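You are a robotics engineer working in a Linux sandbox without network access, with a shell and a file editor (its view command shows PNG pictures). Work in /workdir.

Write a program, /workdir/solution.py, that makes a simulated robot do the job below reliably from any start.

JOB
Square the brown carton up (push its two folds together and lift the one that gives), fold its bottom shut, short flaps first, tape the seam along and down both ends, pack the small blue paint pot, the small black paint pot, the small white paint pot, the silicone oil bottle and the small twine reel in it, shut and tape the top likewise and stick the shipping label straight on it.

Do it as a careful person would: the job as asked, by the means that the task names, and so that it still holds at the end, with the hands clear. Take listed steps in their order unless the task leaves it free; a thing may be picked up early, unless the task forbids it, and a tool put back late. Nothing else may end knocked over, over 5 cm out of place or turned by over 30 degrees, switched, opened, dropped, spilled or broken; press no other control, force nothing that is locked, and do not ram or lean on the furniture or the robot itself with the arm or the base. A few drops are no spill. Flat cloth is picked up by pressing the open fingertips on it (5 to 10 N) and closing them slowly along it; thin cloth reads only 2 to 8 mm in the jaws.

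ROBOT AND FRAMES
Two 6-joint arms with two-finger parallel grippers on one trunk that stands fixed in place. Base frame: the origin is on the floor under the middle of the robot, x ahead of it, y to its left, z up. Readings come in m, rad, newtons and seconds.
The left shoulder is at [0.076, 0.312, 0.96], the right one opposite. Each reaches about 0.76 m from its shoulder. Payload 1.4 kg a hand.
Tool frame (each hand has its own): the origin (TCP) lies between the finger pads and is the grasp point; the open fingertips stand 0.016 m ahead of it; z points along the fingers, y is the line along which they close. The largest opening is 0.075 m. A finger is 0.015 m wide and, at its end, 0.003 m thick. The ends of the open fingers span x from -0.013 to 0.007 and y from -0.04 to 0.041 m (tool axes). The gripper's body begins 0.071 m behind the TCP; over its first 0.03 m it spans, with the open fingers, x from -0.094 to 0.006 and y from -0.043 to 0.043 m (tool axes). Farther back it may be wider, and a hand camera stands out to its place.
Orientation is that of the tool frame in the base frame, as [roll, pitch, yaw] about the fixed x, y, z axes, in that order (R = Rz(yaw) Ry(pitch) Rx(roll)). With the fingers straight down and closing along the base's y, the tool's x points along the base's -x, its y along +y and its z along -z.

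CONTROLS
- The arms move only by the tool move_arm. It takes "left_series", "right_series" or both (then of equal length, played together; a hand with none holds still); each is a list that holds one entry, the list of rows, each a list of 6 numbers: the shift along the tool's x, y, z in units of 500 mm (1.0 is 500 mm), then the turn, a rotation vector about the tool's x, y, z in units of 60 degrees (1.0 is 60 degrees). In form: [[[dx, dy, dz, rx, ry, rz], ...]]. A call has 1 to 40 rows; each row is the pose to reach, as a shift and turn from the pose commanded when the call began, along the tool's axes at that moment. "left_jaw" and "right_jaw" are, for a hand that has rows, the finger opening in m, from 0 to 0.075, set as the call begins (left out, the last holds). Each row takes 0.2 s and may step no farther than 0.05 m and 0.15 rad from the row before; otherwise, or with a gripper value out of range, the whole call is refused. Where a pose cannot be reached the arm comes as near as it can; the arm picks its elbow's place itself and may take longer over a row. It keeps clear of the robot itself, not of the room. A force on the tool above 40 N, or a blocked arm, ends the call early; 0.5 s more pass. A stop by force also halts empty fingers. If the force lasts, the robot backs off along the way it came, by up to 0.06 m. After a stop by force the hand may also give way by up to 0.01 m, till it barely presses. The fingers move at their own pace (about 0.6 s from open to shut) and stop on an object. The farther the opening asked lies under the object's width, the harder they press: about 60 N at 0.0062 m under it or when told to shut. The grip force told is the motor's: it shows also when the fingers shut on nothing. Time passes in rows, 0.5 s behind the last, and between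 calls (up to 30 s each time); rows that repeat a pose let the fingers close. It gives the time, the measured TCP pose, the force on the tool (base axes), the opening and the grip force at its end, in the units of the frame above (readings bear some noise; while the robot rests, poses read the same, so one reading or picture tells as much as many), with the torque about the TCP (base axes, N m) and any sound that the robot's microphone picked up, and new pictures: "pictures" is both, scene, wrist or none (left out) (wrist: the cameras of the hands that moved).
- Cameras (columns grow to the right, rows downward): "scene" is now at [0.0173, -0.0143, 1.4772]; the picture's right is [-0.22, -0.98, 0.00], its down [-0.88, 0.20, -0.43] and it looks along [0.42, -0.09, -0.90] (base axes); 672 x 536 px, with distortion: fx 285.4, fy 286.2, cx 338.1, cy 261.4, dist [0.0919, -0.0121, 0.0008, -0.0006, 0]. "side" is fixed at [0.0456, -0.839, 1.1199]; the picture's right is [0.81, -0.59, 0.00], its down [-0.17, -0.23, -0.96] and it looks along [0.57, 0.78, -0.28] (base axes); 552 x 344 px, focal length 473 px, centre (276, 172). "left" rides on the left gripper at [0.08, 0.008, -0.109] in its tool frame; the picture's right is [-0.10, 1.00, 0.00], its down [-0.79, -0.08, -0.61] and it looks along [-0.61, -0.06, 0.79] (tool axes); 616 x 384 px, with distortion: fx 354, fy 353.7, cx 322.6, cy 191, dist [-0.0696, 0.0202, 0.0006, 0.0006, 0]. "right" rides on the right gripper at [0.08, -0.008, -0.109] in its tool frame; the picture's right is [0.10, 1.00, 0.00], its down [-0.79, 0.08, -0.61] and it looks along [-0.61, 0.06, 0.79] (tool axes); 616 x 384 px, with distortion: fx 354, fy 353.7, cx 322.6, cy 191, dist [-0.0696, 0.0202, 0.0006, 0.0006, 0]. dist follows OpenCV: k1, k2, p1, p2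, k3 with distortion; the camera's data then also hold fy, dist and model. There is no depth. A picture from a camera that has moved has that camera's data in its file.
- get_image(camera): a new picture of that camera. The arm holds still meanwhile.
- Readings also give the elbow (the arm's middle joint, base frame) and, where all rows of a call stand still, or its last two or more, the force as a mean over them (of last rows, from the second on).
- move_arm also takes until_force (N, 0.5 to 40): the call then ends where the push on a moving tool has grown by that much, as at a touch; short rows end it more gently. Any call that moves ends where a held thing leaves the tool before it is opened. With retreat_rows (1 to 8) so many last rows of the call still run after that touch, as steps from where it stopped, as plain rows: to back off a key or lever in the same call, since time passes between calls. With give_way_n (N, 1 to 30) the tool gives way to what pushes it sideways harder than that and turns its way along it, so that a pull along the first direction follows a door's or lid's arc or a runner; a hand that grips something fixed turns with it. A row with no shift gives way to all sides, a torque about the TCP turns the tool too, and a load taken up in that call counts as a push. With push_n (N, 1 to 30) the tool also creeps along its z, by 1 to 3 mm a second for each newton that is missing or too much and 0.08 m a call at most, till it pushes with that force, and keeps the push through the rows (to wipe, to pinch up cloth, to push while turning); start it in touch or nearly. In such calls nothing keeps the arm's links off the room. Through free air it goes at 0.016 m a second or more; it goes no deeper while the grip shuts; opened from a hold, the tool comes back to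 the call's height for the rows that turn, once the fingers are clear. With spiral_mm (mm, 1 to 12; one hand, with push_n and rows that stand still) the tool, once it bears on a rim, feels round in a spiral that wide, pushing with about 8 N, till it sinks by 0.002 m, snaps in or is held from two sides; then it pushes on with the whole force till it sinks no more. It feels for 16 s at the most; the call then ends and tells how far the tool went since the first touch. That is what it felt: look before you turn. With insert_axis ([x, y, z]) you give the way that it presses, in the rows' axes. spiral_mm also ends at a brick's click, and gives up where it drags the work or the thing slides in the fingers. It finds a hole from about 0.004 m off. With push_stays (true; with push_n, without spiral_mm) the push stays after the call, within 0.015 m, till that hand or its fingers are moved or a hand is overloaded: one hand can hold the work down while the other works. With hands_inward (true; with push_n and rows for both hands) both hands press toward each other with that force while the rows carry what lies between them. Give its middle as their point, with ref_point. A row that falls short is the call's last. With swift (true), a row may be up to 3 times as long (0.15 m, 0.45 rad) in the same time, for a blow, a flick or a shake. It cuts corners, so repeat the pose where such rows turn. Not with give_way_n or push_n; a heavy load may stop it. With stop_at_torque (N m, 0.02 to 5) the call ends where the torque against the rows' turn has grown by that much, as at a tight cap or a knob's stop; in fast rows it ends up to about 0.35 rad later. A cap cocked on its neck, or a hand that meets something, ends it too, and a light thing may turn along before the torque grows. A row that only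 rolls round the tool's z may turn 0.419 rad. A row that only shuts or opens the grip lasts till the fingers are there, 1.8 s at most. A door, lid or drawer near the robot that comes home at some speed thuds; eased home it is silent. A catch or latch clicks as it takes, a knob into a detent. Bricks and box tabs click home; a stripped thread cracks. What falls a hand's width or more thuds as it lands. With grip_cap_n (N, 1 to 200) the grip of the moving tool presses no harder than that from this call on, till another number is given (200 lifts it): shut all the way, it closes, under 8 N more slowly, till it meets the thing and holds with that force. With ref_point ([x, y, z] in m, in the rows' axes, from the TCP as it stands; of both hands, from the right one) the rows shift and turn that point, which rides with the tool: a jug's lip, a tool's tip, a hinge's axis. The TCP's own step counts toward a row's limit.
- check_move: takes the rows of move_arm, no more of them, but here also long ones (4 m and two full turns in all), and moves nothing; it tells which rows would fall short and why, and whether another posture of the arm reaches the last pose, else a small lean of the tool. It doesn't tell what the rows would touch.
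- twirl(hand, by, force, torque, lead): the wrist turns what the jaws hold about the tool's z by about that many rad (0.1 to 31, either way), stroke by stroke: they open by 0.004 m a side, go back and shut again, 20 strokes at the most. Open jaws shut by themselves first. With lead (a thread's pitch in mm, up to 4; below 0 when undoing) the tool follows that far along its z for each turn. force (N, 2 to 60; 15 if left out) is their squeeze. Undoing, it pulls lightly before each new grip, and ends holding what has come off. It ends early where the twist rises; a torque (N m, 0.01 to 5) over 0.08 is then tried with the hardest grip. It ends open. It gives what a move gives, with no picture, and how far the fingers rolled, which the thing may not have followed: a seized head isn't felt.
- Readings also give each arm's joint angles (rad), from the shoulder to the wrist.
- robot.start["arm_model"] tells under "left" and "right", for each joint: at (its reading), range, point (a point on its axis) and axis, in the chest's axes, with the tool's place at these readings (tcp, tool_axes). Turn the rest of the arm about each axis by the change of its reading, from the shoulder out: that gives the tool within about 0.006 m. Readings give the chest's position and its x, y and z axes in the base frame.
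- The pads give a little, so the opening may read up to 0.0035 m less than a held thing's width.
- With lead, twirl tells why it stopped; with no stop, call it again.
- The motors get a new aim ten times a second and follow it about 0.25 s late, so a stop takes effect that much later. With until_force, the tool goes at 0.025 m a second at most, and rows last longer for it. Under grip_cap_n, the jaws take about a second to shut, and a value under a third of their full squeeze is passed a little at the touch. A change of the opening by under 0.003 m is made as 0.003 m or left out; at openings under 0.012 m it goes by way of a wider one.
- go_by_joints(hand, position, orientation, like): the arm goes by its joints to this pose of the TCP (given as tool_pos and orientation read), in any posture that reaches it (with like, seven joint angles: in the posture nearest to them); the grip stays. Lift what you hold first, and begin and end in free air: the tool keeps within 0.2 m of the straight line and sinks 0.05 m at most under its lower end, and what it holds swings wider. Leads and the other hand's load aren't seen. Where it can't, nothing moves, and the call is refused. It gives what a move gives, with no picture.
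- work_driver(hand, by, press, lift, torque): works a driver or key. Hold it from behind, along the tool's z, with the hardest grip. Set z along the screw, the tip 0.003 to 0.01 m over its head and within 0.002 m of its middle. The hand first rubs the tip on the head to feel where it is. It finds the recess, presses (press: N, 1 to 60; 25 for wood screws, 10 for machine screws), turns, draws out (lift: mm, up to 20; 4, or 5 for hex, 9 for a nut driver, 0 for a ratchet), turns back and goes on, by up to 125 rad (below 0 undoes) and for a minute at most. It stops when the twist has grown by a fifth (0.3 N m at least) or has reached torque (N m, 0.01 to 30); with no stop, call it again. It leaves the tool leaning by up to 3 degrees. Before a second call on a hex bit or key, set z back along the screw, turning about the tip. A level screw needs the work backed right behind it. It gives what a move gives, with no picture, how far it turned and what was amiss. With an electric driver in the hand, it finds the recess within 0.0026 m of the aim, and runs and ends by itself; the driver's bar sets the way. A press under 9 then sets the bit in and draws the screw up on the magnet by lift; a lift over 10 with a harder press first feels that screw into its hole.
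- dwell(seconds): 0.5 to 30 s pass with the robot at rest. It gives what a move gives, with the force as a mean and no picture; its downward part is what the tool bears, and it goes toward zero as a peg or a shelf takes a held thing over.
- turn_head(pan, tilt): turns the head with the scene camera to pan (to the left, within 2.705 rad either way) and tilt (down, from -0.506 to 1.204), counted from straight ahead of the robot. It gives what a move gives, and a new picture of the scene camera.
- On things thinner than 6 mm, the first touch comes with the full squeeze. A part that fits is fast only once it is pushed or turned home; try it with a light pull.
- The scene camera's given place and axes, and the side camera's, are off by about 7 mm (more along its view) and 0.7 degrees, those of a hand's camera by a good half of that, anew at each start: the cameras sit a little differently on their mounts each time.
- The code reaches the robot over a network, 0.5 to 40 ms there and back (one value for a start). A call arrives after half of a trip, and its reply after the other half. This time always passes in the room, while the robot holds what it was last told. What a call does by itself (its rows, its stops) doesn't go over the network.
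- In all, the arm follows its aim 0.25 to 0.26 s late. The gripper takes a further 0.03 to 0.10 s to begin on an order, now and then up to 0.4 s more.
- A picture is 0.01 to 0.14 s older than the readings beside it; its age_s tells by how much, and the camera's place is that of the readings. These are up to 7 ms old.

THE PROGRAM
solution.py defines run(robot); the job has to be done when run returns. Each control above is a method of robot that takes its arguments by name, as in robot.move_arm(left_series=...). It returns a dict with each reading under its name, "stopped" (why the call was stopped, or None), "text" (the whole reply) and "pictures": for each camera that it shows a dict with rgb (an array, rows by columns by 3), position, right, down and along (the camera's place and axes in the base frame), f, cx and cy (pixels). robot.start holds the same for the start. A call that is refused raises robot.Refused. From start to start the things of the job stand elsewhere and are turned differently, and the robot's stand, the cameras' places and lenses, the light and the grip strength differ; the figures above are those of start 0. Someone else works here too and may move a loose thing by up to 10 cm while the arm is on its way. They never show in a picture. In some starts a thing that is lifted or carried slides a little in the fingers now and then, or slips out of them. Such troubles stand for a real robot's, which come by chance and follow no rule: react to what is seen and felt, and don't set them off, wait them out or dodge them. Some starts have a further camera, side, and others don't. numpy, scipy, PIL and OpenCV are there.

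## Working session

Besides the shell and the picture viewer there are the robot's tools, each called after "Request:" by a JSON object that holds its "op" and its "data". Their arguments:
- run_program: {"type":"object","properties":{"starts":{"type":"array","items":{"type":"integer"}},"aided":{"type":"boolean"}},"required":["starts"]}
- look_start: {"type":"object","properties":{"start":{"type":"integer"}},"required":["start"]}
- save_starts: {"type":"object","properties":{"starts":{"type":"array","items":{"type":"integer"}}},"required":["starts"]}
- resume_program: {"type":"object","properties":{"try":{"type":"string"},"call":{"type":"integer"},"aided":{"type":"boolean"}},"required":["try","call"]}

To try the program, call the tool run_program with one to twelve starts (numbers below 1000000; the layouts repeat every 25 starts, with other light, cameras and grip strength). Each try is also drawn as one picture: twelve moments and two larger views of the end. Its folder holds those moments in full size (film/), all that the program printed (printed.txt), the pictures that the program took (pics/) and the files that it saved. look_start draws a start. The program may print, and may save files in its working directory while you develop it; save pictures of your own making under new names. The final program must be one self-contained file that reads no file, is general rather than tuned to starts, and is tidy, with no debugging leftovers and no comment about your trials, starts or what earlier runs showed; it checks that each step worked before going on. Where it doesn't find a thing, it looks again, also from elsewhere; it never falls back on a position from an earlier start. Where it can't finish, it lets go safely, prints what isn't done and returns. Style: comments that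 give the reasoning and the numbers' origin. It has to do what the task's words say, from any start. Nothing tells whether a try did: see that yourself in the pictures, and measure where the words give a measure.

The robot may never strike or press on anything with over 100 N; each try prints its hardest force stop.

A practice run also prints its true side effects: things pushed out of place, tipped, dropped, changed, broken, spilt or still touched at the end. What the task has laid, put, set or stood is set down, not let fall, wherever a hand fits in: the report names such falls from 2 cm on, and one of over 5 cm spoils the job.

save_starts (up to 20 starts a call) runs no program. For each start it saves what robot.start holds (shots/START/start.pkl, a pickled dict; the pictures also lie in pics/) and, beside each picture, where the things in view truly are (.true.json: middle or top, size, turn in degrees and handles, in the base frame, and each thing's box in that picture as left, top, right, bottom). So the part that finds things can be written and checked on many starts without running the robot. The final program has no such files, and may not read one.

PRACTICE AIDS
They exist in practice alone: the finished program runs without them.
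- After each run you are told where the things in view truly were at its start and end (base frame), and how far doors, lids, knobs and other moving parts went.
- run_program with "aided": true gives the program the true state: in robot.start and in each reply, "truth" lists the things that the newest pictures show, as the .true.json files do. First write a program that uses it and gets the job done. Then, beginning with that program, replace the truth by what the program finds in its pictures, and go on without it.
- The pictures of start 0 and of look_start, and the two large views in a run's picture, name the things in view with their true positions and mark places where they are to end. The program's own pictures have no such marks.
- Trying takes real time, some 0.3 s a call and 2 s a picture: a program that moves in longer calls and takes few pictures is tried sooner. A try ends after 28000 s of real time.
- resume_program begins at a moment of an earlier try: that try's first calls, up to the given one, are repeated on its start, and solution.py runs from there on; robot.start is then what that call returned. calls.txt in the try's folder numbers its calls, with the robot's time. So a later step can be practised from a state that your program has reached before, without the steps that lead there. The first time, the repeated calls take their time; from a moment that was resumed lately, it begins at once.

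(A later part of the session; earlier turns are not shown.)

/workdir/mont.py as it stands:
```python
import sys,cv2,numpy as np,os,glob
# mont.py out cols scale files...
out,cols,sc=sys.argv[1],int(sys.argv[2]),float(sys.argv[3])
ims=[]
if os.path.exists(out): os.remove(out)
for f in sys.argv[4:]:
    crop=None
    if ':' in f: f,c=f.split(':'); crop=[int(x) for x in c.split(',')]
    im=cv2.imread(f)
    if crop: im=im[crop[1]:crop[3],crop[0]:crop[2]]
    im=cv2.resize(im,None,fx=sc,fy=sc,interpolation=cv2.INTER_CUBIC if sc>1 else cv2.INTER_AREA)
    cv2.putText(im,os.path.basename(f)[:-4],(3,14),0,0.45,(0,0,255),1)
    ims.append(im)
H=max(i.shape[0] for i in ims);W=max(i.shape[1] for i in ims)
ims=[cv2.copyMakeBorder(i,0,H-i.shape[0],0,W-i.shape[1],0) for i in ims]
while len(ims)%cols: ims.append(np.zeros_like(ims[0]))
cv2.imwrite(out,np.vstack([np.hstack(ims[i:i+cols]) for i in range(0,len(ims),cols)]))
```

```bash
cd /workdir && cat plan.py fold.py turn.py pack.py e_stand.py vis.py crop.py o.sh dry.py
```

```text
from geo import *
from scipy.sparse.csgraph import dijkstra
from scipy.spatial.distance import cdist
def chain(h,Q):
    Q=np.atleast_2d(Q); s=SIDE[h]; az=s*Q[:,0]
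    e=np.c_[np.cos(az),np.sin(az),0*az]; t=np.cross(UP,e)
    d=lambda a:np.cos(a)[:,None]*e+np.sin(a)[:,None]*UP
    sh=np.array([0.06,-0.3*s,SH_Z])+R0*e
    a=np.pi/2-Q[:,1]; el=sh+L1*d(a); w5=el+L2*d(a-Q[:,2]+BEND); l=d(a-Q[:,2]-Q[:,3]); w6=w5+L3*l; x5=np.cross(t,l)
    R=np.stack([x5,t,l],2)@Rot.from_euler('XZ',s*np.c_[Q[:,4]-np.pi/2,Q[:,5]]).as_matrix()
    balls=[w6,w6-0.05*x5,w5,w5-0.04*x5+0.03*l]+[el+(w5-el)*u for u in (0,0.25,0.5,0.75)]+[sh+(el-sh)*u for u in (0.33,0.66)]
    return w6+R@TCP,R,np.stack(balls,1)
ARM_R=np.array([0.036,0.036,0.045,0.035,0.05,0.05,0.05,0.05,0.055,0.055])
HAND_BALLS=np.array([[-0.005,0,-0.01,0.03],[-0.04,0,-0.07,0.06],[-0.044,0,-0.12,0.045],[0.03,0,-0.112,0.025],[0.086,0,-0.117,0.03]])
def body(h,Q,o,load=None):
    p,R,B=chain(h,Q); P=np.c_[hand_points(o),np.zeros(len(hand_points(o)))]
    if load is not None: P=np.r_[P,load]
    return np.concatenate([p[:,None]+P[:,:3]@R.transpose(0,2,1),B],1),np.r_[P[:,3],ARM_R]
def balls_of(h,q,load=None):
    p,R,B=chain(h,q); H=HAND_BALLS if load is None else np.r_[HAND_BALLS,load]
    return np.r_[np.c_[p[0]+H[:,:3]@R[0].T,H[:,3]],np.c_[B[0],ARM_R]]
def room(h,Q,o,boxes,balls=None,load=None):
    P,r=body(h,Q,o,load); F=P.reshape(-1,3); d=distance(F,boxes)
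    if balls is not None: d=np.minimum(d,(cdist(F,balls[:,:3])-balls[:,3]).min(1))
    own=distance(F,TRUNK).reshape(P.shape[:2])[:,:-5]-r[:-5]+0.015
    return np.minimum((d.reshape(P.shape[:2])-r).min(1),own.min(1))
REACH=np.array([0.45,0.4,0.35,0.25,0.2,0.12])
rng=np.random.default_rng(0)
def route(h,q0,q1,clear,margin=0.03):
    ends=np.array([q0,q1]); c=np.minimum(clear(ends),margin)-0.002
    def free(Q): return clear(Q)>=np.minimum(margin,(c+0.15*cdist(Q*REACH,ends*REACH)).min(1))
    def edge(a,b): return free(np.linspace(a,b,2+int(np.linalg.norm((a-b)*REACH)/0.012))).all()
    if edge(q0,q1): return [q1]
    for spread in (0.08,0.14,0.2):
        Q=ends[0]+rng.uniform(-0.2,1.2,(300,1)).clip(0,1)*(q1-q0)+rng.normal(size=(300,6))*rng.uniform(0.2,1,(300,1))*spread/REACH.clip(0.3)
        Q=Q.clip(LO+0.05,HI-0.05); Q[:,2]=Q[:,2].clip(0.6); Q=np.r_[ends,Q[free(Q)][:120]]
        W=cdist(Q*REACH,Q*REACH)**1.3; good=set()
        for _ in range(400):
            cost,before=dijkstra(W,indices=1,return_predecessors=True)
            if np.isinf(cost[0]): break
            way=[0]
            while way[-1]!=1: way.append(before[way[-1]])
            for i,j in zip(way,way[1:]):
                if (i,j) not in good and not edge(Q[i],Q[j]): W[i,j]=W[j,i]=0; break
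                good.add((i,j))
            else: return list(Q[way[1:]])
TRUNK=[box(T([0,0,0.5]),[0.31,0.52,0.73]),box(T([0,0,0.945]),[0.2,0.76,0.15]),box(T([0,0,1.25]),[0.14,0.16,0.6])]
def other(h): return 'left' if h=='right' else 'right'
def travel(b,h,M,boxes,jaw=None,load=None,margin=0.03,**kw):
    o=max(b.r[h+'_opening'],jaw or 0); q1,m=ik(h,M)
    assert m>-0.01,('unreachable',h,q1,m)
    q0=ik(h,b.cmd[h])[0].clip(LO,HI); B=balls_of(other(h),ik(other(h),b.pose(other(h)))[0])
    way=route(h,q0,q1.clip(LO,HI),lambda Q:room(h,Q,o,boxes+[TABLE_BOX],B,load),margin)
    assert way,'no route'
    return b.swing(h,*[fk(h,q) for q in way],jaw=jaw,**kw)
def solid(C): return box(C,[2*HW,2*HL,2*(HH+FLAP)])
ITEMS15=[box(T([0.39,0.17,0.78]),[0.17,0.21,0.085]),box(T([0.6,0.14,0.78]),[0.14,0.14,0.08]),box(T([0.47,-0.70,0.77]),[0.35,0.2,0.06])]

def dense(o):
    P=[]
    for h in np.arange(-0.016,0.072,0.004):
        x0=np.interp(h,FINGER[:,0],FINGER[:,1]); t=np.interp(h,FINGER[:,0],FINGER[:,2])
        for x in np.linspace(x0,0.006,2+int(-x0/0.005)):
            for y in (o/2,o/2+t): P+=[(x,y,-h),(x,-y,-h)]
    P+=[(x,y,z) for x in np.arange(-0.09,0.007,0.006) for y in np.arange(-0.043,0.044,0.006) for z in (-0.073,-0.087)]
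    return np.r_[P,hand_points(o)]
def ctruth(b,end='bottom',say=True):
    """frame on the table under the standing carton: y toward the end that is on the left"""
    b.truth={}; b.look('scene'); t=b.truth; P={}
    for n in ('left','right','front','back'):
        v=t.get(f'brown carton {n} {end} flap')
        if v: P[n]=np.array(v['pivot'])
    ang={n.split()[2][0]+n.split()[3][0]:v['now'] for n,v in t.items() if 'now' in v and ('wall' not in n or 'left' in n or 'right' in n)}
    if 'left' in P and 'right' in P: c=(P['left']+P['right'])/2; u=P['left']-P['right']
    elif 'front' in P and 'back' in P: c=(P['front']+P['back'])/2; u=np.cross(UP,P['back']-P['front'])
    else: print('   no carton',list(P),ang); return None
    if 'front' in P: u=np.array(t[f'brown carton front {end} flap']['axis'])
    if u[1]<0: u=-u
    yaw=np.degrees(np.arctan2(-u[0],u[1]))
    if say: print('   C',c,round(yaw),' '.join(f'{k}={v}' for k,v in sorted(ang.items(),key=lambda x:x[0][::-1]) if abs(v)>1))
    return T([c[0],c[1],TABLE],Rz(yaw))
def tipat(p,R): return T(p,R)@T([0.003,0,-0.016])
def choose(h,options,boxes=(),o=0.0,say=True):
    """options: (name, list of poses); the one with the best joint margin and room"""
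    best=None
    for name,Ms in options:
        qm=[ik(h,M) for M in Ms]; m=min(x[1] for x in qm)
        if m<0 and best: continue
        c=room(h,np.array([x[0] for x in qm]),o,list(boxes)+[TABLE_BOX]).min() if m>0 else 0
        sc=min(m,0.25)+10*min(c,0.015)-name[0]
        if best is None or sc>best[0]: best=(sc,name,Ms,m,c)
    if say: print('   chose',h,np.round(best[1][1:],3),round(best[3],2),round(best[4],3))
    return best[1][1:]
def stand_box(C,top=0.253): return box(C@T([0,0,top/2]),[0.16,0.215,top])
import itertools
SIDES={'left':(np.array([0,1.,0]),HL,HW),'right':(np.array([0,-1.,0]),HL,HW),'far':(np.array([1.,0,0]),HW,HL),'near':(np.array([-1.,0,0]),HW,HL)}
def hinge(C,H,side,a):
    """frame on the flap: origin mid hinge, z along the flap, x its outer normal"""
    n,d,_=SIDES[side]; return C@T(n*d+UP*H,axes(UP,n)@Ry(-a))
def plates(C,H,ang):
    out=[]
    for side,(n,d,half) in SIDES.items():
        out.append(box(hinge(C,H,side,0)@T([0,0,-H/2]),[0.004,2*half,H]))
        if side in ang: out.append(box(hinge(C,H,side,ang[side])@T([0,0,FLAP/2]),[0.004,2*half,FLAP]))
    return out
def on_flap(C,H,side,a,R,rot,s=0,gap=0.003): return tipat(app(hinge(C,H,side,a),[gap,s,R]),rot)
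DENSE=dense(0.0); DENSE=DENSE[DENSE[:,2]<-0.005][::3]
def pick(h,poses,obst,heads,tilts,rolls,say=True,pref=lambda hd,t,r:0,pts=DENSE):
    """poses(R)->list of poses, obst: list of boxes for each"""
    res=[]
    for hd,t,r in itertools.product(heads,tilts,rolls):
        Ms=poses(aim(hd,t,r)); m=min(ik(h,M)[1] for M in (Ms[0],Ms[-1]))
        if m<0.05: continue
        c=min(distance(app(M,pts),B).min() for M,B in zip(Ms,obst))
        res.append((min(m,0.2)+20*min(c,0.012)-pref(hd,t,r),hd,t,r,round(m,2),round(c,3)))
    res.sort(key=lambda x:-x[0])
    if say: print('   pick',h,*[tuple(float(v) for v in x[1:]) for x in res[:3]])
    return aim(*res[0][1:4])
def servo(b,h,Ms,cap=14,gain=1.0,v=0.02,log=None,**kw):
    """lead the measured pose along Ms; the command runs ahead by what the soft joints lose, by at most cap N"""
    for M in Ms:
        q=ik(h,M)[0]; qc=ik(h,b.cmd[h])[0]; qm=ik(h,b.pose(h))[0]
        d=(qc-qm)*gain; F=np.linalg.lstsq(jac(h,q)[:3].T/KP[:,None],d,rcond=None)[0]
        d*=min(1,cap/max(np.linalg.norm(F),1e-6))
        b.line(h,fk(h,np.clip(q+d,LO+0.005,HI-0.005)),v=v,**kw); kw.pop('jaw',0)
    e=(b.pose(h)[:3,3]-M[:3,3])*1000
    print(f"   {h[0]} off",e.round(0),'F',b.r[h+'_ft_force'])
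SLOPE=np.array([-0.032,0,-0.012]); TOE=np.array([-0.011,0,0.016]); FLAT=np.array([0.006,0,-0.012]); HEEL=np.array([0.006,0,0.016])
def rim(C,H,side,a,R,at=SLOPE,toe=TOE,s=0,up=0):
    Hn=hinge(C,H,side,a); M=T(app(Hn,[0,s,0.078]),R)@T(-at); p=app(inv(Hn),app(M,toe))
    if p[0]<0.002: M=T(app(Hn,[0.002,p[1],p[2]+np.clip((0.002-p[0]),0,0.06-p[2])]),R)@T(-toe)
    return moved(M,UP*up)
def face(C,H,side,a,R,at,r=0.06,s=0,gap=0.002): return T(app(hinge(C,H,side,a),[gap,s,r]),R)@T(-np.array(at))
def moved(M,d):
    M=M.copy(); M[:3,3]+=d; return M
from lib import *
from plan import *
L,R_='left','right'
FL=0.078
def on(C,H,side,a,R,at,r,s=0,gap=0.002): return T(app(hinge(C,H,side,a),[gap,s,r]),R)@T(-np.array(at))
def press_edge(C,H,side,a,R,toe,along,d=0.018,s=0):
    """the finger's side bears on the flap's edge d from the toe, till the flap lies along it and the toe takes over"""
    toe=np.array(toe); Hn=hinge(C,H,side,a); v=Hn[:3,:3].T@R@unit(along)*d
    if v[0]<0: return on(C,H,side,a,R,toe+unit(along)*d,FL,s,0)
    v0=hinge(C,H,side,0)[:3,:3].T@R@unit(along)*d
    return on(C,H,side,a,R,toe,FL-np.hypot(v0[0],v0[2]),s-v0[1],0)
def clear(b,h,Ms,o,obst,tag=''):
    Q=np.array([ik(h,M)[0] for M in Ms]); D=dense(o); D=D[D[:,2]<-0.008]
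    c=np.array([distance(app(M,D),obst).min() for M in Ms])
    g=other(h); A,ra=body(g,ik(g,b.pose(g))[0],b.r[g+'_opening']); B,rb=body(h,Q,o)
    k=min((cdist(A[0],x)-ra[:,None]-rb).min() for x in B)
    print(f'   {tag}: joints {min(ik(h,M)[1] for M in Ms):.2f} card {c.min()*1000:.0f}@{c.argmin()} other {k*1000:.0f}'); return Ms
def crease_poses(C,H,side,fwd,x,lean0=35,r=0.056):
    k=SIDES[side][0][1]; toe=np.array([-0.003,-k*0.0405,0.016]); along=np.array([0,-k*0.34,-1])
    R=lambda lean:C[:3,:3]@Rx(k*lean)@aim(0,fwd)
    s=-k*x
    A=[press_edge(C,H,side,a,R(lean0),toe,along,FL-r,s) for a in range(0,57,8)]
    B=[on(C,H,side,a,R(np.interp(a,[56,110],[lean0,0])),toe,r,s,0) for a in range(64,129,8)]
    return A+B,[T(app(C,[x,k*(HL-0.003),H-0.036]),R(0))@T([0.003,0,-0.016])]
def crease(b,h,H,end,side,fwd=10,x=-0.02,goal=None):
    C=ctruth(b,end); A,B=crease_poses(C,H,side,fwd,x); longs=plates(C,H,dict(near=0,far=0))[-4:]
    travel(b,h,moved(A[0],UP*0.04),[stand_box(C,H+FL)],jaw=0.075,margin=0.015)
    clear(b,h,A,0.075,longs,side); clear(b,h,B,0.01,longs,side)
    servo(b,h,[moved(A[0],UP*0.012)]+A[:8],cap=9); ctruth(b,end); b.look('side')
    servo(b,h,A[8:],cap=12); ctruth(b,end); b.look('side')
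    for u in (0.25,0.5,0.75,1): servo(b,h,[blend(A[-1],B[0],u)],cap=12,jaw=0.075-0.068*u); ctruth(b,end)
    if goal is not None:
        b.grip(h,0.0,grip_cap_n=15); C=ctruth(b,end); g=inv(C)@b.pose(h); servo(b,h,[blend(C,goal,u)@g for u in (0.3,0.6,1,1)],cap=6); ctruth(b,end); b.grip(h,0.0,grip_cap_n=200)
    b.show(h); b.look('side')
    b.line(h,b.pose(h),jaw=0.03,hold=1)
    M=b.pose(h); b.line(h,moved(M,UP*0.02),jaw=0.06,v=0.01); b.line(h,moved(M,UP*0.14),v=0.02); ctruth(b,end); b.look('side')
TIPS=np.array([[x,y,0.016] for x in (-0.012,0.006) for y in (-0.003,0.003)])
BASE=np.array([[x,y,-0.04] for x in (-0.058,0.006) for y in (-0.018,0.018)])
def profile(C,H,side,R):
    """seen along the hinge: the finger's edge that faces the flap (toe, direction, angle from upright)"""
    N=hinge(C,H,side,0)[:3,:3].T@R; E=(BASE-TIPS)@N.T; ang=np.degrees(np.arctan2(-E[:,0],E[:,2])); i=ang.argmax()
    return TIPS[i],(BASE-TIPS)[i]/np.hypot(E[i,0],E[i,2]),ang[i]
def long_poses(C,H,side,R,s,top=104,r=0.056):
    toe,e,ang=profile(C,H,side,R); d=FL-r; out=[]
    for a in list(range(0,top,8))+[top]:
        if a<ang: out.append(on(C,H,side,a,R,toe+e*d,FL,s+(hinge(C,H,side,0)[:3,:3].T@R@e*d)[1],0))
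        else: out.append(on(C,H,side,a,R,toe,r,s,0))
    return out
def long_search(h,C,H,side,ang,n=4):
    res=[]; obst=plates(C,H,ang)[1:]; obst=[o for o in plates(C,H,ang)]
    for hd,t,r in itertools.product(range(-150,151,15),range(10,81,10),range(-120,121,30)):
        R=aim(hd,t,r); a=profile(C,H,side,R)[2]
        if not 50<a<75: continue
        Ms=long_poses(C,H,side,R,0); m=min(ik(h,M)[1] for M in (moved(Ms[0],UP*0.03),Ms[-1]))
        if m<0.1: continue
        c=min(distance(app(M,DENSE[DENSE[:,2]<-0.02]),obst).min() for M in Ms[::3]+Ms[-1:])
        res.append((min(m,0.3)+20*min(c,0.02)-abs(a-62)/100,hd,t,r,round(a),round(m,2),round(c*1000)))
    res.sort(key=lambda x:-x[0]); return [tuple(float(v) for v in x[1:]) for x in res[:n]]
def fold_long(b,h,H,end,side,R,s=0,top=104):
    C=ctruth(b,end); A=long_poses(C,H,side,C[:3,:3]@R,s,top)
    travel(b,h,moved(A[0],UP*0.035),[stand_box(C,H+FL)],jaw=0,margin=0.015)
    clear(b,h,A,0,plates(C,H,{}),side)
    servo(b,h,[moved(A[0],UP*0.012)]+A[:8],cap=10); ctruth(b,end); b.look('side')
    servo(b,h,A[8:]+A[-1:],cap=18); ctruth(b,end); b.look('side')
    b.line(h,A[-1],A[8],moved(A[5],UP*0.06),v=0.02)
def hold_poses(C,H,y,R): return [(T(app(C,[0,y,H+0.002+0.054*np.cos(np.radians(a))]),C[:3,:3]@R)@T(-HEEL),2*(HW-0.054*np.sin(np.radians(a)))-0.003) for a in (45,55,65,75,85,91)]
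def capture(b,H,end,y=0.05,R=aim(-90,45)):
    C=ctruth(b,end); P=hold_poses(C,H,y,R)
    travel(b,L,moved(P[0][0],UP*0.05),[stand_box(C,H+0.06)],jaw=0.075,margin=0.015)
    clear(b,L,[p[0] for p in P],0.06,plates(C,H,{}),'hold'); servo(b,L,[moved(P[0][0],UP*0.02)]); b.look('left')
    for M,o in P: servo(b,L,[M],cap=14,jaw=min(o,0.075))
    ctruth(b,end); b.look('side'); b.show(L)
def hold_right(b,H,end):
    C=ctruth(b,end); R0=C[:3,:3]@aim(-40,17,-120); R1=C[:3,:3]@aim(35,18,-55)
    A=long_poses(C,H,'right',R0,0.035,88); A+=[on(C,H,'right',a,blend(T(R=R0),T(R=R1),u)[:3,:3],[0,0,0.016],0.056,0.035,0) for a,u in ((92,0.5),(96,1))]
    travel(b,R_,moved(A[0],UP*0.03),[stand_box(C,H+FL)],jaw=0,margin=0.015)
    clear(b,R_,A,0,plates(C,H,dict(near=0,far=0))[-4:],'hold right')
    servo(b,R_,[moved(A[0],UP*0.012)]+A[:8],cap=9); ctruth(b,end); b.look('side')
    servo(b,R_,A[8:],cap=12); ctruth(b,end); b.look('side')

def fold_far(b,H,end):
    C=ctruth(b,end); R0=C[:3,:3]@aim(-10,38,-90); R1=C[:3,:3]@aim(-10,20,-90)
    A=long_poses(C,H,'far',R0,0,56); toe=profile(C,H,'far',R0)[0]; A+=[on(C,H,'far',a,blend(T(R=R0),T(R=R1),(a-56)/36)[:3,:3],toe,0.05,0,0) for a in (65,74,83,92,92)]
    travel(b,R_,moved(A[0],UP*0.035),[stand_box(C,H+FL)],jaw=0,margin=0.015)
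    servo(b,R_,[moved(A[0],UP*0.012)]+A[:8],cap=10); ctruth(b,end)
    servo(b,R_,A[8:],cap=18); ctruth(b,end); b.look('side')
    b.line(R_,A[-1],A[8],moved(A[5],UP*0.06),v=0.02)
from tape import *
def tips(F,h,R0,pitch,out=0):
    s=-SIDE[h]
    return [B@T([0,s*(HL+0.004+out),0],Ry(pitch*u)@R0)@T([0.003,0,-0.016]) for B,u in F]
def state(b):
    b.truth={}; b.look('scene'); t=b.truth
    print('   ',{n.split()[2][0]+n.split()[3][0]:tuple(np.round(v['pivot'],3).tolist()) for n,v in t.items() if 'pivot' in v and 'flap' in n and n.split()[2] in('front','back')})
def flip(b,F,boxes,items,force=7,groups=None):
    P={}; O={}
    for h,opts,pitch in ((R_,[(Ry(p)@aim(g,90,r)) for g in (25,32,40) for p in range(0,40,6) for r in (90,)],70),(L,[(Ry(p)@aim(-g,90,r)) for g in (30,45,60,70) for p in range(0,50,10) for r in (-150,-120,-90,-60,-30,0)],50)):
        def sc(R):
            Ms=tips(F,h,R,pitch)+tips(F,h,R,pitch,0.035)[::len(F)-1]; q,m=iks(h,Ms); D=dense(0); D=D[D[:,2]<-0.01][::4]
            card=min(distance(app(M,D),[box(B,[0.3,2*HL,0.3])]).min() for M,(B,a) in zip(Ms,F))
            return min(m.min(),0.2)+10*min(room(h,q,0,[TABLE_BOX]+items).min(),0.025)+10*min(card,0.012)
        i=max(range(len(opts)),key=lambda i:sc(opts[i])); v=opts[i]; P[h]=tips(F,h,v,pitch); O[h]=tips(F,h,v,pitch,0.035); print('  ',h,i,round(sc(v),2),iks(h,P[h])[1].min().round(2))
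    for h in HANDS: travel(b,h,O[h][0],boxes+items,jaw=0,margin=0.02); settle(b,h,O[h][0])
    b.both([P[L][0]],[P[R_][0]],v=0.012)
    pr=lambda h,i:pressed(h,P[h][i],F[i][0][:3,1]*SIDE[h]*force+UP*0.6,[0,0,0.016])
    b.both([pr(L,0)],[pr(R_,0)],v=0.012); b.show(L); b.show(R_); b.look('side')
    for I in groups or [(i,) for i in range(1,len(F))]:
        b.both([pr(L,i) for i in I],[pr(R_,i) for i in I],v=0.015,w=0.08); state(b); b.look('side')
    b.both([P[L][-1],O[L][-1]],[P[R_][-1],O[R_][-1]],v=0.015); b.both([moved(O[L][-1],UP*0.03)],[moved(O[R_][-1],UP*0.03)]); state(b); b.look('side')
from turn import *
ITEMS=['small blue paint pot','small black paint pot','small white paint pot','small twine reel','silicone oil bottle']
TALL=dict(zip(ITEMS,(0.06,0.06,0.06,0.052,0.074))); WIDE=dict(zip(ITEMS,(0.044,0.044,0.044,0.044,0.032)))
GUNBOX=box(T([0.43,-0.64,0.77],Rz(23)),[0.33,0.14,0.07])
def items(b,say=True):
    b.truth={}; b.look('scene'); t={n:b.truth[n] for n in ITEMS if n in b.truth}
    if say: print('   ',*[(n.split()[1],*v['centre'],v.get('tilt')) for n,v in t.items()])
    return {n:np.array(v['centre']) for n,v in t.items()}
def upright(psi,tx,ty=0): return Rz(psi)@Rx(ty)@Ry(-tx)@axes([0,0,-1],[1,0,0])
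def top_of(c,n,deep=0.004): return np.r_[c[:2],0.746+TALL[n]-deep]
def radius(h,p): return np.hypot(p[0]-0.06,p[1]+0.3*SIDE[h])
def heading(h,p): return np.degrees(np.arctan2(p[1]+0.3*SIDE[h],p[0]-0.06))
def above(h,M,up):
    for t in range(0,50,3):
        N=moved(M,UP*up); N[:3,:3]=Rz(heading(h,M[:3,3]))@Ry(-t)@Rz(-heading(h,M[:3,3]))@M[:3,:3]
        if ik(h,N)[1]>0.05: return N
    return N
def take(b,h,M,boxes):
    travel(b,h,above(h,M,0.05),boxes,jaw=0.07,margin=0.02); servo(b,h,[above(h,M,0.03)]); b.look(h); servo(b,h,[M,M]); b.grip(h,0,3,grip_cap_n=20); b.show(h); b.look(h); b.line(h,above(h,M,0.09))
LOAD=np.array([[0,0,0.035,0.032]])
import sys; sys.path.insert(0,'/workdir')
from lib import *
from plan import *
from s7 import lying,standing,tumble
def pose(e,yaw,a,tilt,roll=90,L=0.232):
    # e: pivot edge (far lower edge when lying)
    p=np.array([*e,TABLE])+Rz(yaw)@Ry(a)@[-L,0,0.157]
    return T(p,aim(yaw,tilt,roll))
if __name__=='__main__':
  for roll in (90,-90):
    for x0,y0,x1 in ((0.62,-0.18,0.37),(0.58,-0.3,0.40),(0.58,-0.18,0.33)):
        print(roll,[round(float(ik('right',pose((x,y0),yaw,a,t,roll))[1]),2) for x,yaw,a,t in ((x0,0,0,68),(x0,0,20,68),(x1+0.03,5,50,38),(x1,10,66,24),(x1,10,90,24))])
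def run(robot):
    sys.stdout=open('out.txt','w',buffering=1)
    b=Bot(robot); restore(b); h='right'
    W=ITEMS15+[solid(lying(0.494,-0.178,-1,-1))]
    P=pose((0.621,-0.185),-1,0,70)
    travel(b,h,moved(P,[-0.06,0,0.008]),W,jaw=0.06); b.line(h,P); b.look('side'); b.grip(h,0,3); b.show(h); carton(b); b.look('side')
    for x,yaw,a,t in ((0.6,0,20,68),(0.45,5,45,42),(0.37,10,66,24)):
        b.line(h,pose((x,-0.19),yaw,a,t),v=0.03); b.show(h); carton(b); b.look('side')
    b.grip(h,0.03); carton(b); b.look('side')
    b.line(h,*[pose((0.37,-0.19),10,a,24) for a in (78,90)],v=0.02); carton(b); b.look('side')
    b.line(h,b.cmd[h]@T([0,0,-0.06]),jaw=0.06); carton(b); b.look('side')
import numpy as np, cv2, json
from kin import *
def load(f):
    d=json.load(open(f.replace('.png','.json'))); d['rgb']=cv2.imread(f)[:,:,::-1].copy(); return d
def cam_pose(c):
    R=np.c_[c['right'],c['down'],c['along']]; U,_,V=np.linalg.svd(R); return T(c['position'],U@V)
def project(c,P,M=None):
    q=app(inv(cam_pose(c) if M is None else M),P); z=np.maximum(q[...,2],1e-4); x=q[...,0]/z; y=q[...,1]/z
    k1,k2,p1,p2,_=c.get('dist',[0]*5); r=np.minimum(x*x+y*y,4); k=1+k1*r+k2*r*r
    return np.stack([c['cx']+c['f']*(x*k+2*p1*x*y+p2*(r+2*x*x)),c['cy']+c.get('fy',c['f'])*(y*k+p1*(r+2*y*y)+2*p2*x*y)],-1)
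def ray(c,uv,M=None):
    K=np.array([[c['f'],0,c['cx']],[0,c.get('fy',c['f']),c['cy']],[0,0,1]])
    uv=np.asarray(uv,float); n=cv2.undistortPoints(uv.reshape(-1,1,2),K,np.array(c.get('dist',[0.]*5),float)).reshape(uv.shape)
    return np.concatenate([n,np.ones(n.shape[:-1]+(1,))],-1)@(cam_pose(c) if M is None else M)[:3,:3].T
def on_plane(c,uv,z,M=None):
    d=ray(c,uv,M); p=(cam_pose(c) if M is None else M)[:3,3]; return p+d*((z-p[2])/d[...,2:3])
def rectify(c,F,xr,yr,res,M=None):
    """picture of the plane z=0 of frame F: rows run along -x, columns along -y"""
    X,Y=np.meshgrid(np.arange(xr[1],xr[0],-res),np.arange(yr[1],yr[0],-res),indexing='ij')
    uv=project(c,app(F,np.stack([X,Y,0*X],-1)),M).astype(np.float32)
    return cv2.remap(c['rgb'],uv[...,0],uv[...,1],cv2.INTER_CUBIC)
def grid(im,xr,yr,res,step=0.02):
    im=im[:,:,::-1].copy(); o=im.copy()
    for x in np.arange(np.ceil(xr[0]/step)*step,xr[1],step):
        r=int(round((xr[1]-x)/res)); cv2.line(o,(0,r),(im.shape[1],r),(255,255,255),1); cv2.putText(im,'%d'%round(x*1000),(0,r-2),0,0.35,(255,0,0),1)
    for y in np.arange(np.ceil(yr[0]/step)*step,yr[1],step):
        r=int(round((yr[1]-y)/res)); cv2.line(o,(r,0),(r,im.shape[0]),(255,255,255),1); cv2.putText(im,'%d'%round(y*1000),(r+1,10),0,0.35,(255,0,0),1)
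    return cv2.addWeighted(im,0.75,o,0.25,0)
import cv2,glob,sys,numpy as np
# crop.py n x0 y0 x1 y1 scale [cols] [cam]
R=sorted(glob.glob('runs/*'))[-1]; n,x0,y0,x1,y1=map(int,sys.argv[1:6]); s=float(sys.argv[6]); cols=int(sys.argv[7]) if len(sys.argv)>7 else n
F=sorted(glob.glob(R+'/pics/*%s.png'%(sys.argv[8] if len(sys.argv)>8 else 'side')))[-n:]
I=[cv2.resize(cv2.imread(f)[y0:y1,x0:x1],None,fx=s,fy=s,interpolation=cv2.INTER_CUBIC) for f in F]
while len(I)%cols: I.append(I[0]*0)
cv2.imwrite('v/m.png',np.vstack([np.hstack(I[i:i+cols]) for i in range(0,len(I),cols)]))
print(open(R+'/calls.txt').read().split('\n')[-2][:30])
#!/bin/bash
# o.sh [lines] [cam cols scale]
cd /workdir; R=$(ls -d runs/* | tail -1); echo $R; cat $R/out.txt | sed 's/[a-z]*f=-\?0.[0-9]* //g; s/  */ /g' | cut -c1-190 | head -${1:-30}; grep -A6 Traceback $R/printed.txt | tail -5
[ -n "$2" ] && python3 mont.py v/m.png ${3:-4} ${4:-0.7} $R/pics/*$2.png
true
"""dry run of solution.py with ideal kinematics and a still carton: catches unreachable poses and bugs"""
import sys,glob,pickle,logs,numpy as np,builtins
import lib,plan
from kin import *
run,tm=sys.argv[1],float(sys.argv[2]); c=[float(x) for x in sys.argv[3].split(',')]
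e=[e for e in logs.read(f'runs/{run}/log.pkl') if e['r']['time']<=tm][-1]
class Fake:
    class Refused(Exception): pass
    def __init__(s): s.r=dict(e['r']); s.r.pop('truth',0); s.start=s.r; s.cmd={h:e['cmd'][h] for h in SIDE}
    def move_arm(s,**a):
        s.r={k:v for k,v in s.r.items() if ' hand' not in k}; s.r['stopped']=None
        for h in SIDE:
            if h+'_series' in a:
                Ms=[s.cmd[h]@T(np.array(r[:3])*0.5,Rot.from_rotvec(np.array(r[3:])*np.pi/3).as_matrix()) for r in a[h+'_series'][0]]
                qm=[ik(h,M) for M in Ms]; m=min(x[1] for x in qm)
                if m<0: print('!! UNREACH',h,round(m,2),min(qm,key=lambda x:x[1])[0].round(2),'line',[f.lineno for f in __import__('traceback').extract_stack() if f.filename=='solution.py'],file=sys.stderr)
                s.cmd[h]=M=Ms[-1]; s.r[h+'_tool_pos']=list(M[:3,3]); s.r[h+'_orientation']=list(Rot.from_matrix(M[:3,:3]).as_euler('xyz'))
                if h+'_jaw' in a: s.r[h+'_opening']=a[h+'_jaw']
        return s.r
    def get_image(s,camera): return dict(s.r,pictures={camera:{}})
    def turn_head(s,**a): return dict(s.r,pictures={"scene":{}})
    def dwell(s,seconds): return s.r
Cs=[T([c[i],c[i+1],0.74],Rz(c[i+2])) for i in range(0,len(c),3)]
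plan.ctruth=lambda b,*a,**k: Cs.pop(0) if len(Cs)>1 else Cs[0]
import os; os.makedirs('/tmp/dry',exist_ok=True); src=open('solution.py').read(); os.chdir('/tmp/dry')
ns={}; exec(compile(src,'solution.py','exec'),ns); ns['run'](Fake()); print('dry ok',file=sys.stderr)
```

Request:
{"op": "resume_program", "data": {"try": "runs/054_start15", "call": 749, "aided": true}}

```text
start 15: the program crashed; ended at 765 s after 43 calls; force stops 0; side effects: pk gun is still touched; picture: runs/055_start15/film.png
truly, at the start (base frame, m): brown carton middle [0.475, -0.122, 0.742], turned -90.0 degrees; small blue paint pot middle [0.383, 0.095, 0.776], turned 95.0 degrees; brown carton inside top [0.43, -0.122, 0.821], turned -90.0 degrees; small black paint pot middle [0.366, 0.171, 0.776], turned 103.0 degrees; small white paint pot middle [0.349, 0.247, 0.776], turned 111.0 degrees; silicone oil bottle middle [0.454, 0.144, 0.783], turned 103.0 degrees; small twine reel middle [0.434, 0.232, 0.772], turned -77.0 degrees; shipping label middle [0.589, 0.14, 0.815], turned -90.0 degrees; brown carton left bottom flap middle [0.389, -0.094, 0.748], turned to 0.0 degrees (shut 90.0, open 0.0); brown carton front bottom flap middle [0.385, -0.122, 0.742], turned to 0.0 degrees (shut 90.0, open 0.0); brown carton left wall middle [0.475, -0.094, 0.748], turned to 2.0 degrees (shut 90.0, open 0.0); brown carton back bottom flap middle [0.385, -0.277, 0.751], turned to 0.0 degrees (shut 90.0, open 0.0); brown carton right bottom flap middle [0.389, -0.305, 0.744], turned to -0.0 degrees (shut 90.0, open 0.0); brown carton back wall middle [0.475, -0.277, 0.751], turned to 178.0 degrees (shut 90.0, open 0.0); brown carton right wall middle [0.475, -0.305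, 0.744], turned to 2.0 degrees (shut 90.0, open 0.0); brown carton left top flap middle [0.561, -0.094, 0.748], turned to 0.0 degrees (shut 90.0, open 0.0)
truly, at the end (base frame, m): brown carton middle [0.54, -0.209, 0.793], turned -85.0 degrees; small blue paint pot middle [0.511, -0.296, 0.777], turned 54.0 degrees; small black paint pot middle [0.426, -0.307, 0.777], turned 65.0 degrees; silicone oil bottle middle [0.468, -0.271, 0.784], turned 67.0 degrees; shipping label middle [0.589, 0.14, 0.815], turned -90.0 degrees; red tape gun middle [0.441, -0.091, 0.998], turned -85.0 degrees; order board middle [0.407, 0.18, 0.743], turned 102.0 degrees; brown carton left top flap middle [0.457, -0.152, 0.831], turned to 102.5 degrees (shut 90.0, open 0.0); brown carton left wall middle [0.452, -0.113, 0.792], turned to 87.5 degrees (shut 90.0, open 0.0); brown carton front top flap middle [0.501, -0.213, 0.843], turned to 89.9 degrees (shut 90.0, open 0.0); brown carton back top flap middle [0.422, -0.227, 0.844], turned to 88.7 degrees (shut 90.0, open 0.0); label feeder middle [0.615, 0.14, 0.777], turned -90.0 degrees; brown carton back wall middle [0.383, -0.23, 0.792], turned to 92.5 degrees (shut 90.0, open 0.0); brown carton right top flap middle [0.466, -0.287, 0.839], turned to 89.7 degrees (shut 90.0, open 0.0); yellow towel middle [0.685, 0.336, 0.762], its own corners [[0.629, 0.38, 0.741], [0.591, 0.296, 0.768], [0.617, 0.269, 0.741], [0.825, 0.274, 0.743]], 28% lying open; brown carton right wall middle [0.471, -0.326, 0.792], turned to 87.5 degrees (shut 90.0, open 0.0)
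truly, parts that move: brown carton left bottom flap turns from 90 (shut) to 0 (open) degrees: 0 at the start, 0 to 0 on the way, 0 at the end; brown carton front bottom flap turns from 90 (shut) to 0 (open) degrees: 0 at the start, 0 to 0 on the way, 0 at the end; brown carton left wall turns from 90 (shut) to 0 (open) degrees: 2 at the start, 2 to 87.5 on the way, 87.5 at the end; brown carton back bottom flap turns from 90 (shut) to 0 (open) degrees: 0 at the start, 0 to 0 on the way, 0 at the end; brown carton right bottom flap turns from 90 (shut) to 0 (open) degrees: -0 at the start, -0 to -0 on the way, -0 at the end; brown carton back wall turns from 90 (shut) to 0 (open) degrees: 178 at the start, 92.5 to 178 on the way, 92.5 at the end; brown carton right wall turns from 90 (shut) to 0 (open) degrees: 2 at the start, 2 to 87.5 on the way, 87.5 at the end; brown carton left top flap turns from 90 (shut) to 0 (open) degrees: 0 at the start, 0 to 102.6 on the way, 102.5 at the end
Traceback (most recent call last):
  File "solution.py", line 17, in run
    travel(b,L,moved(M,UP*0.025),[stand_box(C2,H)]+gun,jaw=0,margin=0.015); servo(b,L,[M]); b.line(L,pressed(L,b.pose(L),-UP*12,[0,0,0.016]),v=0.012); b.show(L); b.look('side')
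    ~~~~~~^^^^^^^^^^^^^^^^^^^^^^^^^^^^^^^^^^^^^^^^^^^^^^^^^^^^^^^^^^^^^^^^
  File "/workdir/plan.py", line 54, in travel
    assert way,'no route'
           ^^^
AssertionError: no route
```

```bash
cd /workdir && cat runs/055_start15/out.txt && python3 crop.py 8 150 110 400 320 1.2 4
```

```text
restored from /workdir/runs/054_start15/log.pkl
   roller true - thought [-24.  23.   3.]
   r off [ 1. -0.  6.] F [-1.1, 0.4, -4.5]
(0 1.8 -3 -113 50) (0 4.8 6 -111 57) (0 4.3 -1 -111 54) (0 4.4 -4 -110 61) (0 5.3 1 -110 72) (0 2.6 1 -110 82) 
(0 4.9 1 -110 84) (0 4.5 1 -110 88) (0 5.0 1 -109 91) (0 4.6 0 -109 95) (0 5.3 0 -109 99) (0 4.3 0 -109 102) (0 3.3 3 -105 113) (38 3.1 -8 -105 109) (37 5.3 -5 -105 109) (39 4.9 -4 -104 110) (42 4.2 -3 -104 110) (43 5.0 5 -102 116) (56 0.6 -9 -42 121) 
   C [ 0.462 -0.22   0.839] 5 bt=88.6 ft=90.0 lt=102.5 rt=89.7 lw=87.5 rw=87.5
(90 3.4 -3 -77 118) (90 3.4 5 -38 118) (90 3.0 5 -39 118) 
   C [ 0.462 -0.22   0.839] 5 bt=88.6 ft=90.0 lt=102.5 rt=89.7 lw=87.5 rw=87.5
(90 3.8 5 -16 116) (90 3.5 1 -8 115) (90 4.8 2 10 115) (90 4.1 0 23 114) (90 4.8 3 38 114) (90 5.1 2 50 113) (90 5.7 3 62 113) (90 5.6 4 81 113) 
   C [ 0.462 -0.22   0.839] 5 bt=88.7 ft=89.9 lt=102.5 rt=89.7 lw=87.5 rw=87.5
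   roller true - thought [-15.  -4.   5.]
  under [  0.017   0.015  -0.07  -22.     80.    112.   ]
792 764.5 s get_image
```

View /workdir/v/m.png

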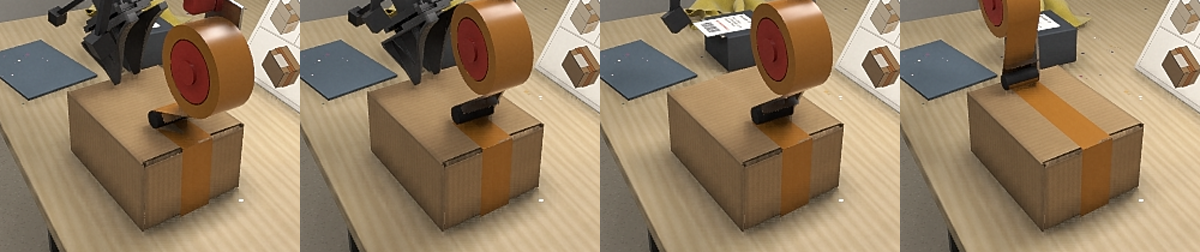

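```bash
cd /workdir && for r in 044 045 046; do echo == $r; cat runs/${r}_start15/solution.py | tail -n +4 | cut -c1-260; cut -c1-420 runs/${r}_start15/out.txt; done; ls runs/046_start15/pics | tail -20
```

```text
== 044
    sys.stdout=open('out.txt','w',buffering=1)
    b=Bot(robot); restore(b); H=0.177; h='right'
    C=T([0.421,-0.194,0.74],Rz(19)); g=true_grip(b,GG); at=app(inv(g),ROLLER)
    u=C[:3,1]; A=lambda y,z,al:gun_at(app(C,[0,y,z]),u,al)@g; b.push={h:u*9}
    def go(n,F,*ps):
        for p in ps: f=lean_on(b,h,A(*p),n,F,at,GUN_W,sink=0.02)
        roller(b,C,g,(F,round(float(f),1))); 
    go(u,5,(-0.118,H-0.015,0)); go(u,2,(-0.118,H-0.005,0)); g=true_grip(b,g); at=app(inv(g),ROLLER)
    def free(*ps): servo(b,h,[A(*p) for p in ps],cap=14,v=0.01); roller(b,C,g,ps[-1]); b.push={}
    free((-0.118,H+0.005,2),(-0.112,H+0.016,5),(-0.1,H+0.018,8)); ctruth(b); b.look('side')
    free((-0.085,H+0.018,10),(-0.07,H+0.018,12),(-0.055,H+0.018,14)); ctruth(b); b.look('side'); g=true_grip(b,g); at=app(inv(g),ROLLER)
    go(-UP,3,(-0.045,H+0.015,15),(-0.035,H+0.015,16)); ctruth(b); b.look('side')
    go(-UP,6,(-0.025,H+0.015,17),(-0.015,H+0.015,18)); ctruth(b); b.look('side'); g=true_grip(b,g)
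    print([(n,v) for n,v in b.truth.items() if 'tape' in n and 'gun' not in n])
restored from /workdir/runs/043_start15/log.pkl
   roller true - thought [-23.  -5.   1.]
  roller (5, 7.7) [  -0. -119.  167.] al 1 F [1.0, -7.9, -5.1] 
  roller (2, 2.9) [   2. -120.  172.] al 0 F [-0.9, -4.3, -4.4] 
   roller true - thought [2. 5. 0.]
   r off [-1. -1. -1.] F [0.8, -0.7, -2.8]
  roller (-0.1, 0.19499999999999998, 8) [  -5. -101.  194.] al 8 F [0.8, -0.7, -2.8] 
   C [ 0.421 -0.194  0.916] 19 bb=90.3 fb=89.3 lb=90.0 rb=90.0 lw=87.5
   r off [ 1.  1. -0.] F [0.4, 1.4, -1.7]
  roller (-0.055, 0.19499999999999998, 14) [  2. -54. 195.] al 14 F [0.4, 1.4, -1.7] 
   C [ 0.421 -0.194  0.916] 19 bb=90.3 fb=89.3 lb=90.0 rb=90.0 lw=87.5
   roller true - thought [-12.  13.   0.]
  roller (3, 10.6) [ -1. -39. 194.] al 16 F [1.6, 0.0, 1.1] 
   C [ 0.421 -0.194  0.916] 19 bb=90.3 fb=89.3 lb=90.0 rb=90.0 lw=87.5
  roller (6, 10.0) [ -3. -16. 193.] al 18 F [-0.3, -0.8, 1.6] 
   C [ 0.421 -0.194  0.916] 19 bb=90.3 fb=89.3 lb=90.0 rb=90.0 lw=87.5
   roller true - thought [-2. -1.  2.]
[]
== 045
    sys.stdout=open('out.txt','w',buffering=1)
    b=Bot(robot); restore(b); H=0.177; h='right'
    C=T([0.421,-0.194,0.74],Rz(19)); g=true_grip(b,GG); at=app(inv(g),ROLLER)
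    u=C[:3,1]; A=lambda y,z,al:gun_at(app(C,[0,y,z]),u,al)@g; b.push={h:-UP*6}
    def go(n,F,*ps):
        for p in ps: f=lean_on(b,h,A(*p),n,F,at,GUN_W,sink=0.02)
        roller(b,C,g,(F,round(float(f),1))); 
    def free(*ps): servo(b,h,[A(*p) for p in ps],cap=14,v=0.01); roller(b,C,g,ps[-1]); b.push={}
    M=b.pose(L); b.line(L,M,moved(M,[0,0.05,0.04]),v=0.02); b.swing(L,T([0.5,0.28,0.97],aim(-50,65))); ctruth(b); b.look('side')
    go(-UP,4,(0,H+0.015,20),(0.015,H+0.015,22),(0.03,H+0.015,25))
    go(-UP,2,(0.045,H+0.015,28),(0.06,H+0.015,31)); ctruth(b); b.look('side')
    go(-UP,4,(0.075,H+0.015,35),(0.09,H+0.015,40),(0.1,H+0.015,44)); C=ctruth(b); b.look('side'); g=true_grip(b,g); at=app(inv(g),ROLLER)
    go(-UP,1,(0.105,H+0.015,48))
    free((0.115,H+0.012,52),(0.122,H,55),(0.122,H-0.015,55),(0.121,H-0.03,55),(0.12,H-0.045,55),(0.119,H-0.06,55),(0.119,H-0.075,55)); ctruth(b); b.look('side'); b.look('left')
    for al in (45,35,25,15): free((0.125+(45-al)*0.0005,H-0.075,al)); ctruth(b); b.look('left')
    free((0.16,H-0.06,15),(0.18,H+0.02,15)); ctruth(b); b.look('left'); b.look('side')
restored from /workdir/runs/044_start15/log.pkl
   roller true - thought [-35.  12.  -1.]
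   C [ 0.421 -0.194  0.916] 19 bb=90.3 fb=89.4 lb=90.0 rb=90.0
  roller (4, -0.7) [ -1.  27. 194.] al 25 F [-0.6, -0.8, 2.4] 
  roller (2, 1.6) [  3.  65. 194.] al 30 F [-0.8, -1.0, -0.8] 
   C [ 0.421 -0.194  0.92 ] 19 bb=90.2 fb=89.4 lb=90.0 lw=87.5
  roller (4, 3.9) [  3. 105. 193.] al 43 F [0.1, -1.7, 1.3] 
   C [ 0.421 -0.194  0.92 ] 19 bb=90.2 fb=89.4 lb=90.0 lw=87.5
   roller true - thought [-8. -4.  0.]
  roller (1, 3.5) [  2. 112. 194.] al 47 F [-0.3, -0.9, -2.0] 
   r off [1. 0. 1.] F [-0.1, -0.4, -3.2]
  roller (0.119, 0.102, 55) [  2. 119. 102.] al 55 F [-0.1, -0.4, -3.2] 
   C [ 0.421 -0.196  0.92 ] 19 bb=90.2 fb=89.4 lb=90.0 lw=87.5
   r off [  1.   2. -11.] F [0.1, 2.3, -4.7]
  roller (0.125, 0.102, 45) [ -2. 121.  95.] al 47 F [0.1, 2.3, -4.7] 
   C [ 0.421 -0.197  0.92 ] 19 bb=90.2 fb=89.4 lb=90.0 lw=87.5
   r off [-1. -1. -1.] F [0.3, 2.0, -3.5]
  roller (0.13, 0.102, 35) [ -3. 127. 102.] al 36 F [0.3, 2.0, -3.5] 
   C [ 0.422 -0.2    0.92 ] 19 bb=90.2 fb=89.4 lb=90.0 lw=87.5
   r off [-1. -1.  1.] F [1.0, 1.7, -3.5]
  roller (0.135, 0.102, 25) [ -1. 132. 104.] al 26 F [1.0, 1.7, -3.5] 
   C [ 0.426 -0.21   0.92 ] 20 bb=90.1 fb=89.4 lb=90.0 lw=87.5
   r off [-0. -0. -2.] F [0.8, 1.8, -3.1]
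  roller (0.14, 0.102, 15) [ -1. 136. 100.] al 16 F [0.8, 1.8, -3.1] 
   C [ 0.432 -0.227  0.92 ] 20 bb=90.1 fb=89.4 lb=90.0 lw=87.5
   r off [ 1. -1.  1.] F [-0.8, -0.8, -5.8]
  roller (0.18, 0.19699999999999998, 15) [ -1. 180. 198.] al 15 F [-0.8, -0.8, -5.8] 
   C [ 0.432 -0.229  0.92 ] 20 bb=90.1 fb=89.4 lb=90.0 lw=87.5
== 046
    sys.stdout=open('out.txt','w',buffering=1)
    b=Bot(robot); restore(b); H=0.177; h='right'
    C=T([0.432,-0.229,0.74],Rz(20)); boxes=[stand_box(C,H)]+ITEMS15[:2]
    G=T([0.345,-0.68,0.769],Rz(25))
    travel(b,h,loaded(h,moved(G@GG,UP*0.1),GG),boxes,load=gun_load(GG)); b.line(h,loaded(h,moved(G@GG,UP*0.02),GG),G@GG,v=0.02); b.grip(h,0.06); b.line(h,moved(G@GG,UP*0.08)); gun_truth(b,'right')
    # turn the carton by a push on its near wall
    R=aim(-30,65,70); a=app(C,[-HW-0.03,0.085,0.13]); c=app(C,[-HW+0.048,0.085,0.13])
    travel(b,L,tipat(a,R),boxes,jaw=0,margin=0.015); b.line(L,tipat(c,R),tipat(a,R),v=0.01); b.line(L,tipat(a+[0,0.1,0.05],R))
    C=ctruth(b); it=ITEMS15[:2]
    B1=T([0.48,-0.23,0.74+0.08],Rz(0)); tumble(b,C@T([0,0,0.125]),B1,[stand_box(C,H)],it)
    c=b.truth.get('brown carton',dict(centre=[0.48,-0.23,0],yaw=-90)); print(c)
    B=T([c['centre'][0],c['centre'][1],0.82],Rz((c['yaw']+180)%180-90))@T([-0.01,0,0])
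    tumble(b,B,T([0.46,-0.2,0.74+0.065],Rz(0)),[box(B@T([-0.03,0,0]),[0.19,0.22,0.16])],it); ctruth(b,'top')
restored from /workdir/runs/045_start15/log.pkl
   gun ([0.43, -0.637, 0.769], [[0.351, -0.689, 0.769]], 23.0, 0)
   C [ 0.468 -0.195  0.916] -1 bb=90.1 fb=89.4 lb=90.0 rb=90.0 lw=87.5
   right (40, 4) 0.38 0.01
   left (-40, 55, -60) 0.57 0.99
  STOP stopped in row 4 (right hand): the force on the tool passed its limit at 40 N (the readings are
[13] t373.1  left p [ 0.453 -0.085  0.886] err [ 10.4  31.7 -23.3] [6.3 1.4 4.9] F [-0.9, 7.6, 0.0] o 0.0 31.8 
[13] t373.1  right p [ 0.455 -0.315  0.868] err [ 12.4 -22.1   2.1] [-1.6 -0.9 -6.1] F [-0.3, -8.0, -0.7] o 0.0599 0.1 
   carton [0.387, -0.189, 0.886] -93.0 90 bbf=90.1 fbf=89.3 lbf=89.8 rbf=90.0 ltf=0.0 bw=92.5 lw=87.5 rw=87.5
   carton [0.404, -0.22, 0.87] -89.0 90 bbf=90.1 fbf=89.3 lbf=89.8 rbf=89.9 ltf=0.0 rtf=-0.0 lw=87.5 rw=87.5
   carton [0.421, -0.228, 0.869] -90.0 90 fbf=89.3 lbf=89.8 rbf=89.9 ftf=-0.6 ltf=0.0 rtf=2.9 lw=87.5 rw=87.5
   carton [0.42, -0.226, 0.869] -90.0 90 fbf=89.3 lbf=89.7 rbf=89.7 ftf=-0.3 ltf=0.0 rtf=1.5 lw=87.5 rw=87.5
{'name': 'brown carton', 'centre': [0.42, -0.226, 0.869], 'size': [0.21, 0.101, 0.004], 'yaw': -90.0, 'tilt': 90, 'foot_top_z': [0.818, 0.919]}
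   right (40, 8) 0.46 0.13
   left (-55, 45, -60) 0.57 1.15
[24] t394.6  left p [ 0.395 -0.142  0.864] err [-1.7  4.7 -6.2] [1.2 0.1 0.6] F [-1.7, 1.2, 0.0] o 0.0 31.4 
[24] t394.6  right p [ 0.389 -0.327  0.822] err [ 1.8 -1.1 -2.7] [-0.2 -1.6 -1.4] F [0.4, -0.9, -1.7] o 0.0599 0.1 
   carton [0.44, -0.205, 0.869] -94.0 90 bbf=90.0 fbf=89.3 lbf=89.7 rbf=89.7 ftf=-0.3 rtf=1.4 lw=87.5 rw=87.5
   carton [0.486, -0.199, 0.869] -83.0 90 fbf=89.3 lbf=89.7 rbf=89.7 ftf=-1.0 ltf=0.0 rtf=1.4 lw=87.5 rw=87.5
   carton [0.493, -0.203, 0.869] -83.0 90 bbf=90.0 fbf=89.3 lbf=89.7 rbf=89.7 ftf=-1.1 rtf=1.4 lw=87.5 rw=87.5
   carton [0.493, -0.203, 0.869] -83.0 90 fbf=89.3 lbf=89.7 rbf=89.7 ftf=-1.1 ltf=0.0 lw=87.5 rw=87.5
   no carton ['left', 'front'] {'lt': 0.0, 'lw': 87.5, 'rw': 87.5, 'ft': -1.1, 'lb': 89.7, 'rb': 89.7, 'fb': 89.3}
473_scene.json
473_scene.png
480_side.json
480_side.png
482_scene.json
482_scene.png
483_side.json
483_side.png
485_scene.json
485_scene.png
486_side.json
486_side.png
488_scene.json
488_scene.png
489_side.json
489_side.png
492_scene.json
492_scene.png
493_scene.json
493_scene.png
```

```bash
cd /workdir && ls runs/045_start15/pics/*left.png && python3 mont.py v/m.png 3 0.65 runs/045_start15/pics/*left.png
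```

```text
runs/045_start15/pics/424_left.png
runs/045_start15/pics/427_left.png
runs/045_start15/pics/430_left.png
runs/045_start15/pics/433_left.png
runs/045_start15/pics/436_left.png
runs/045_start15/pics/440_left.png
```

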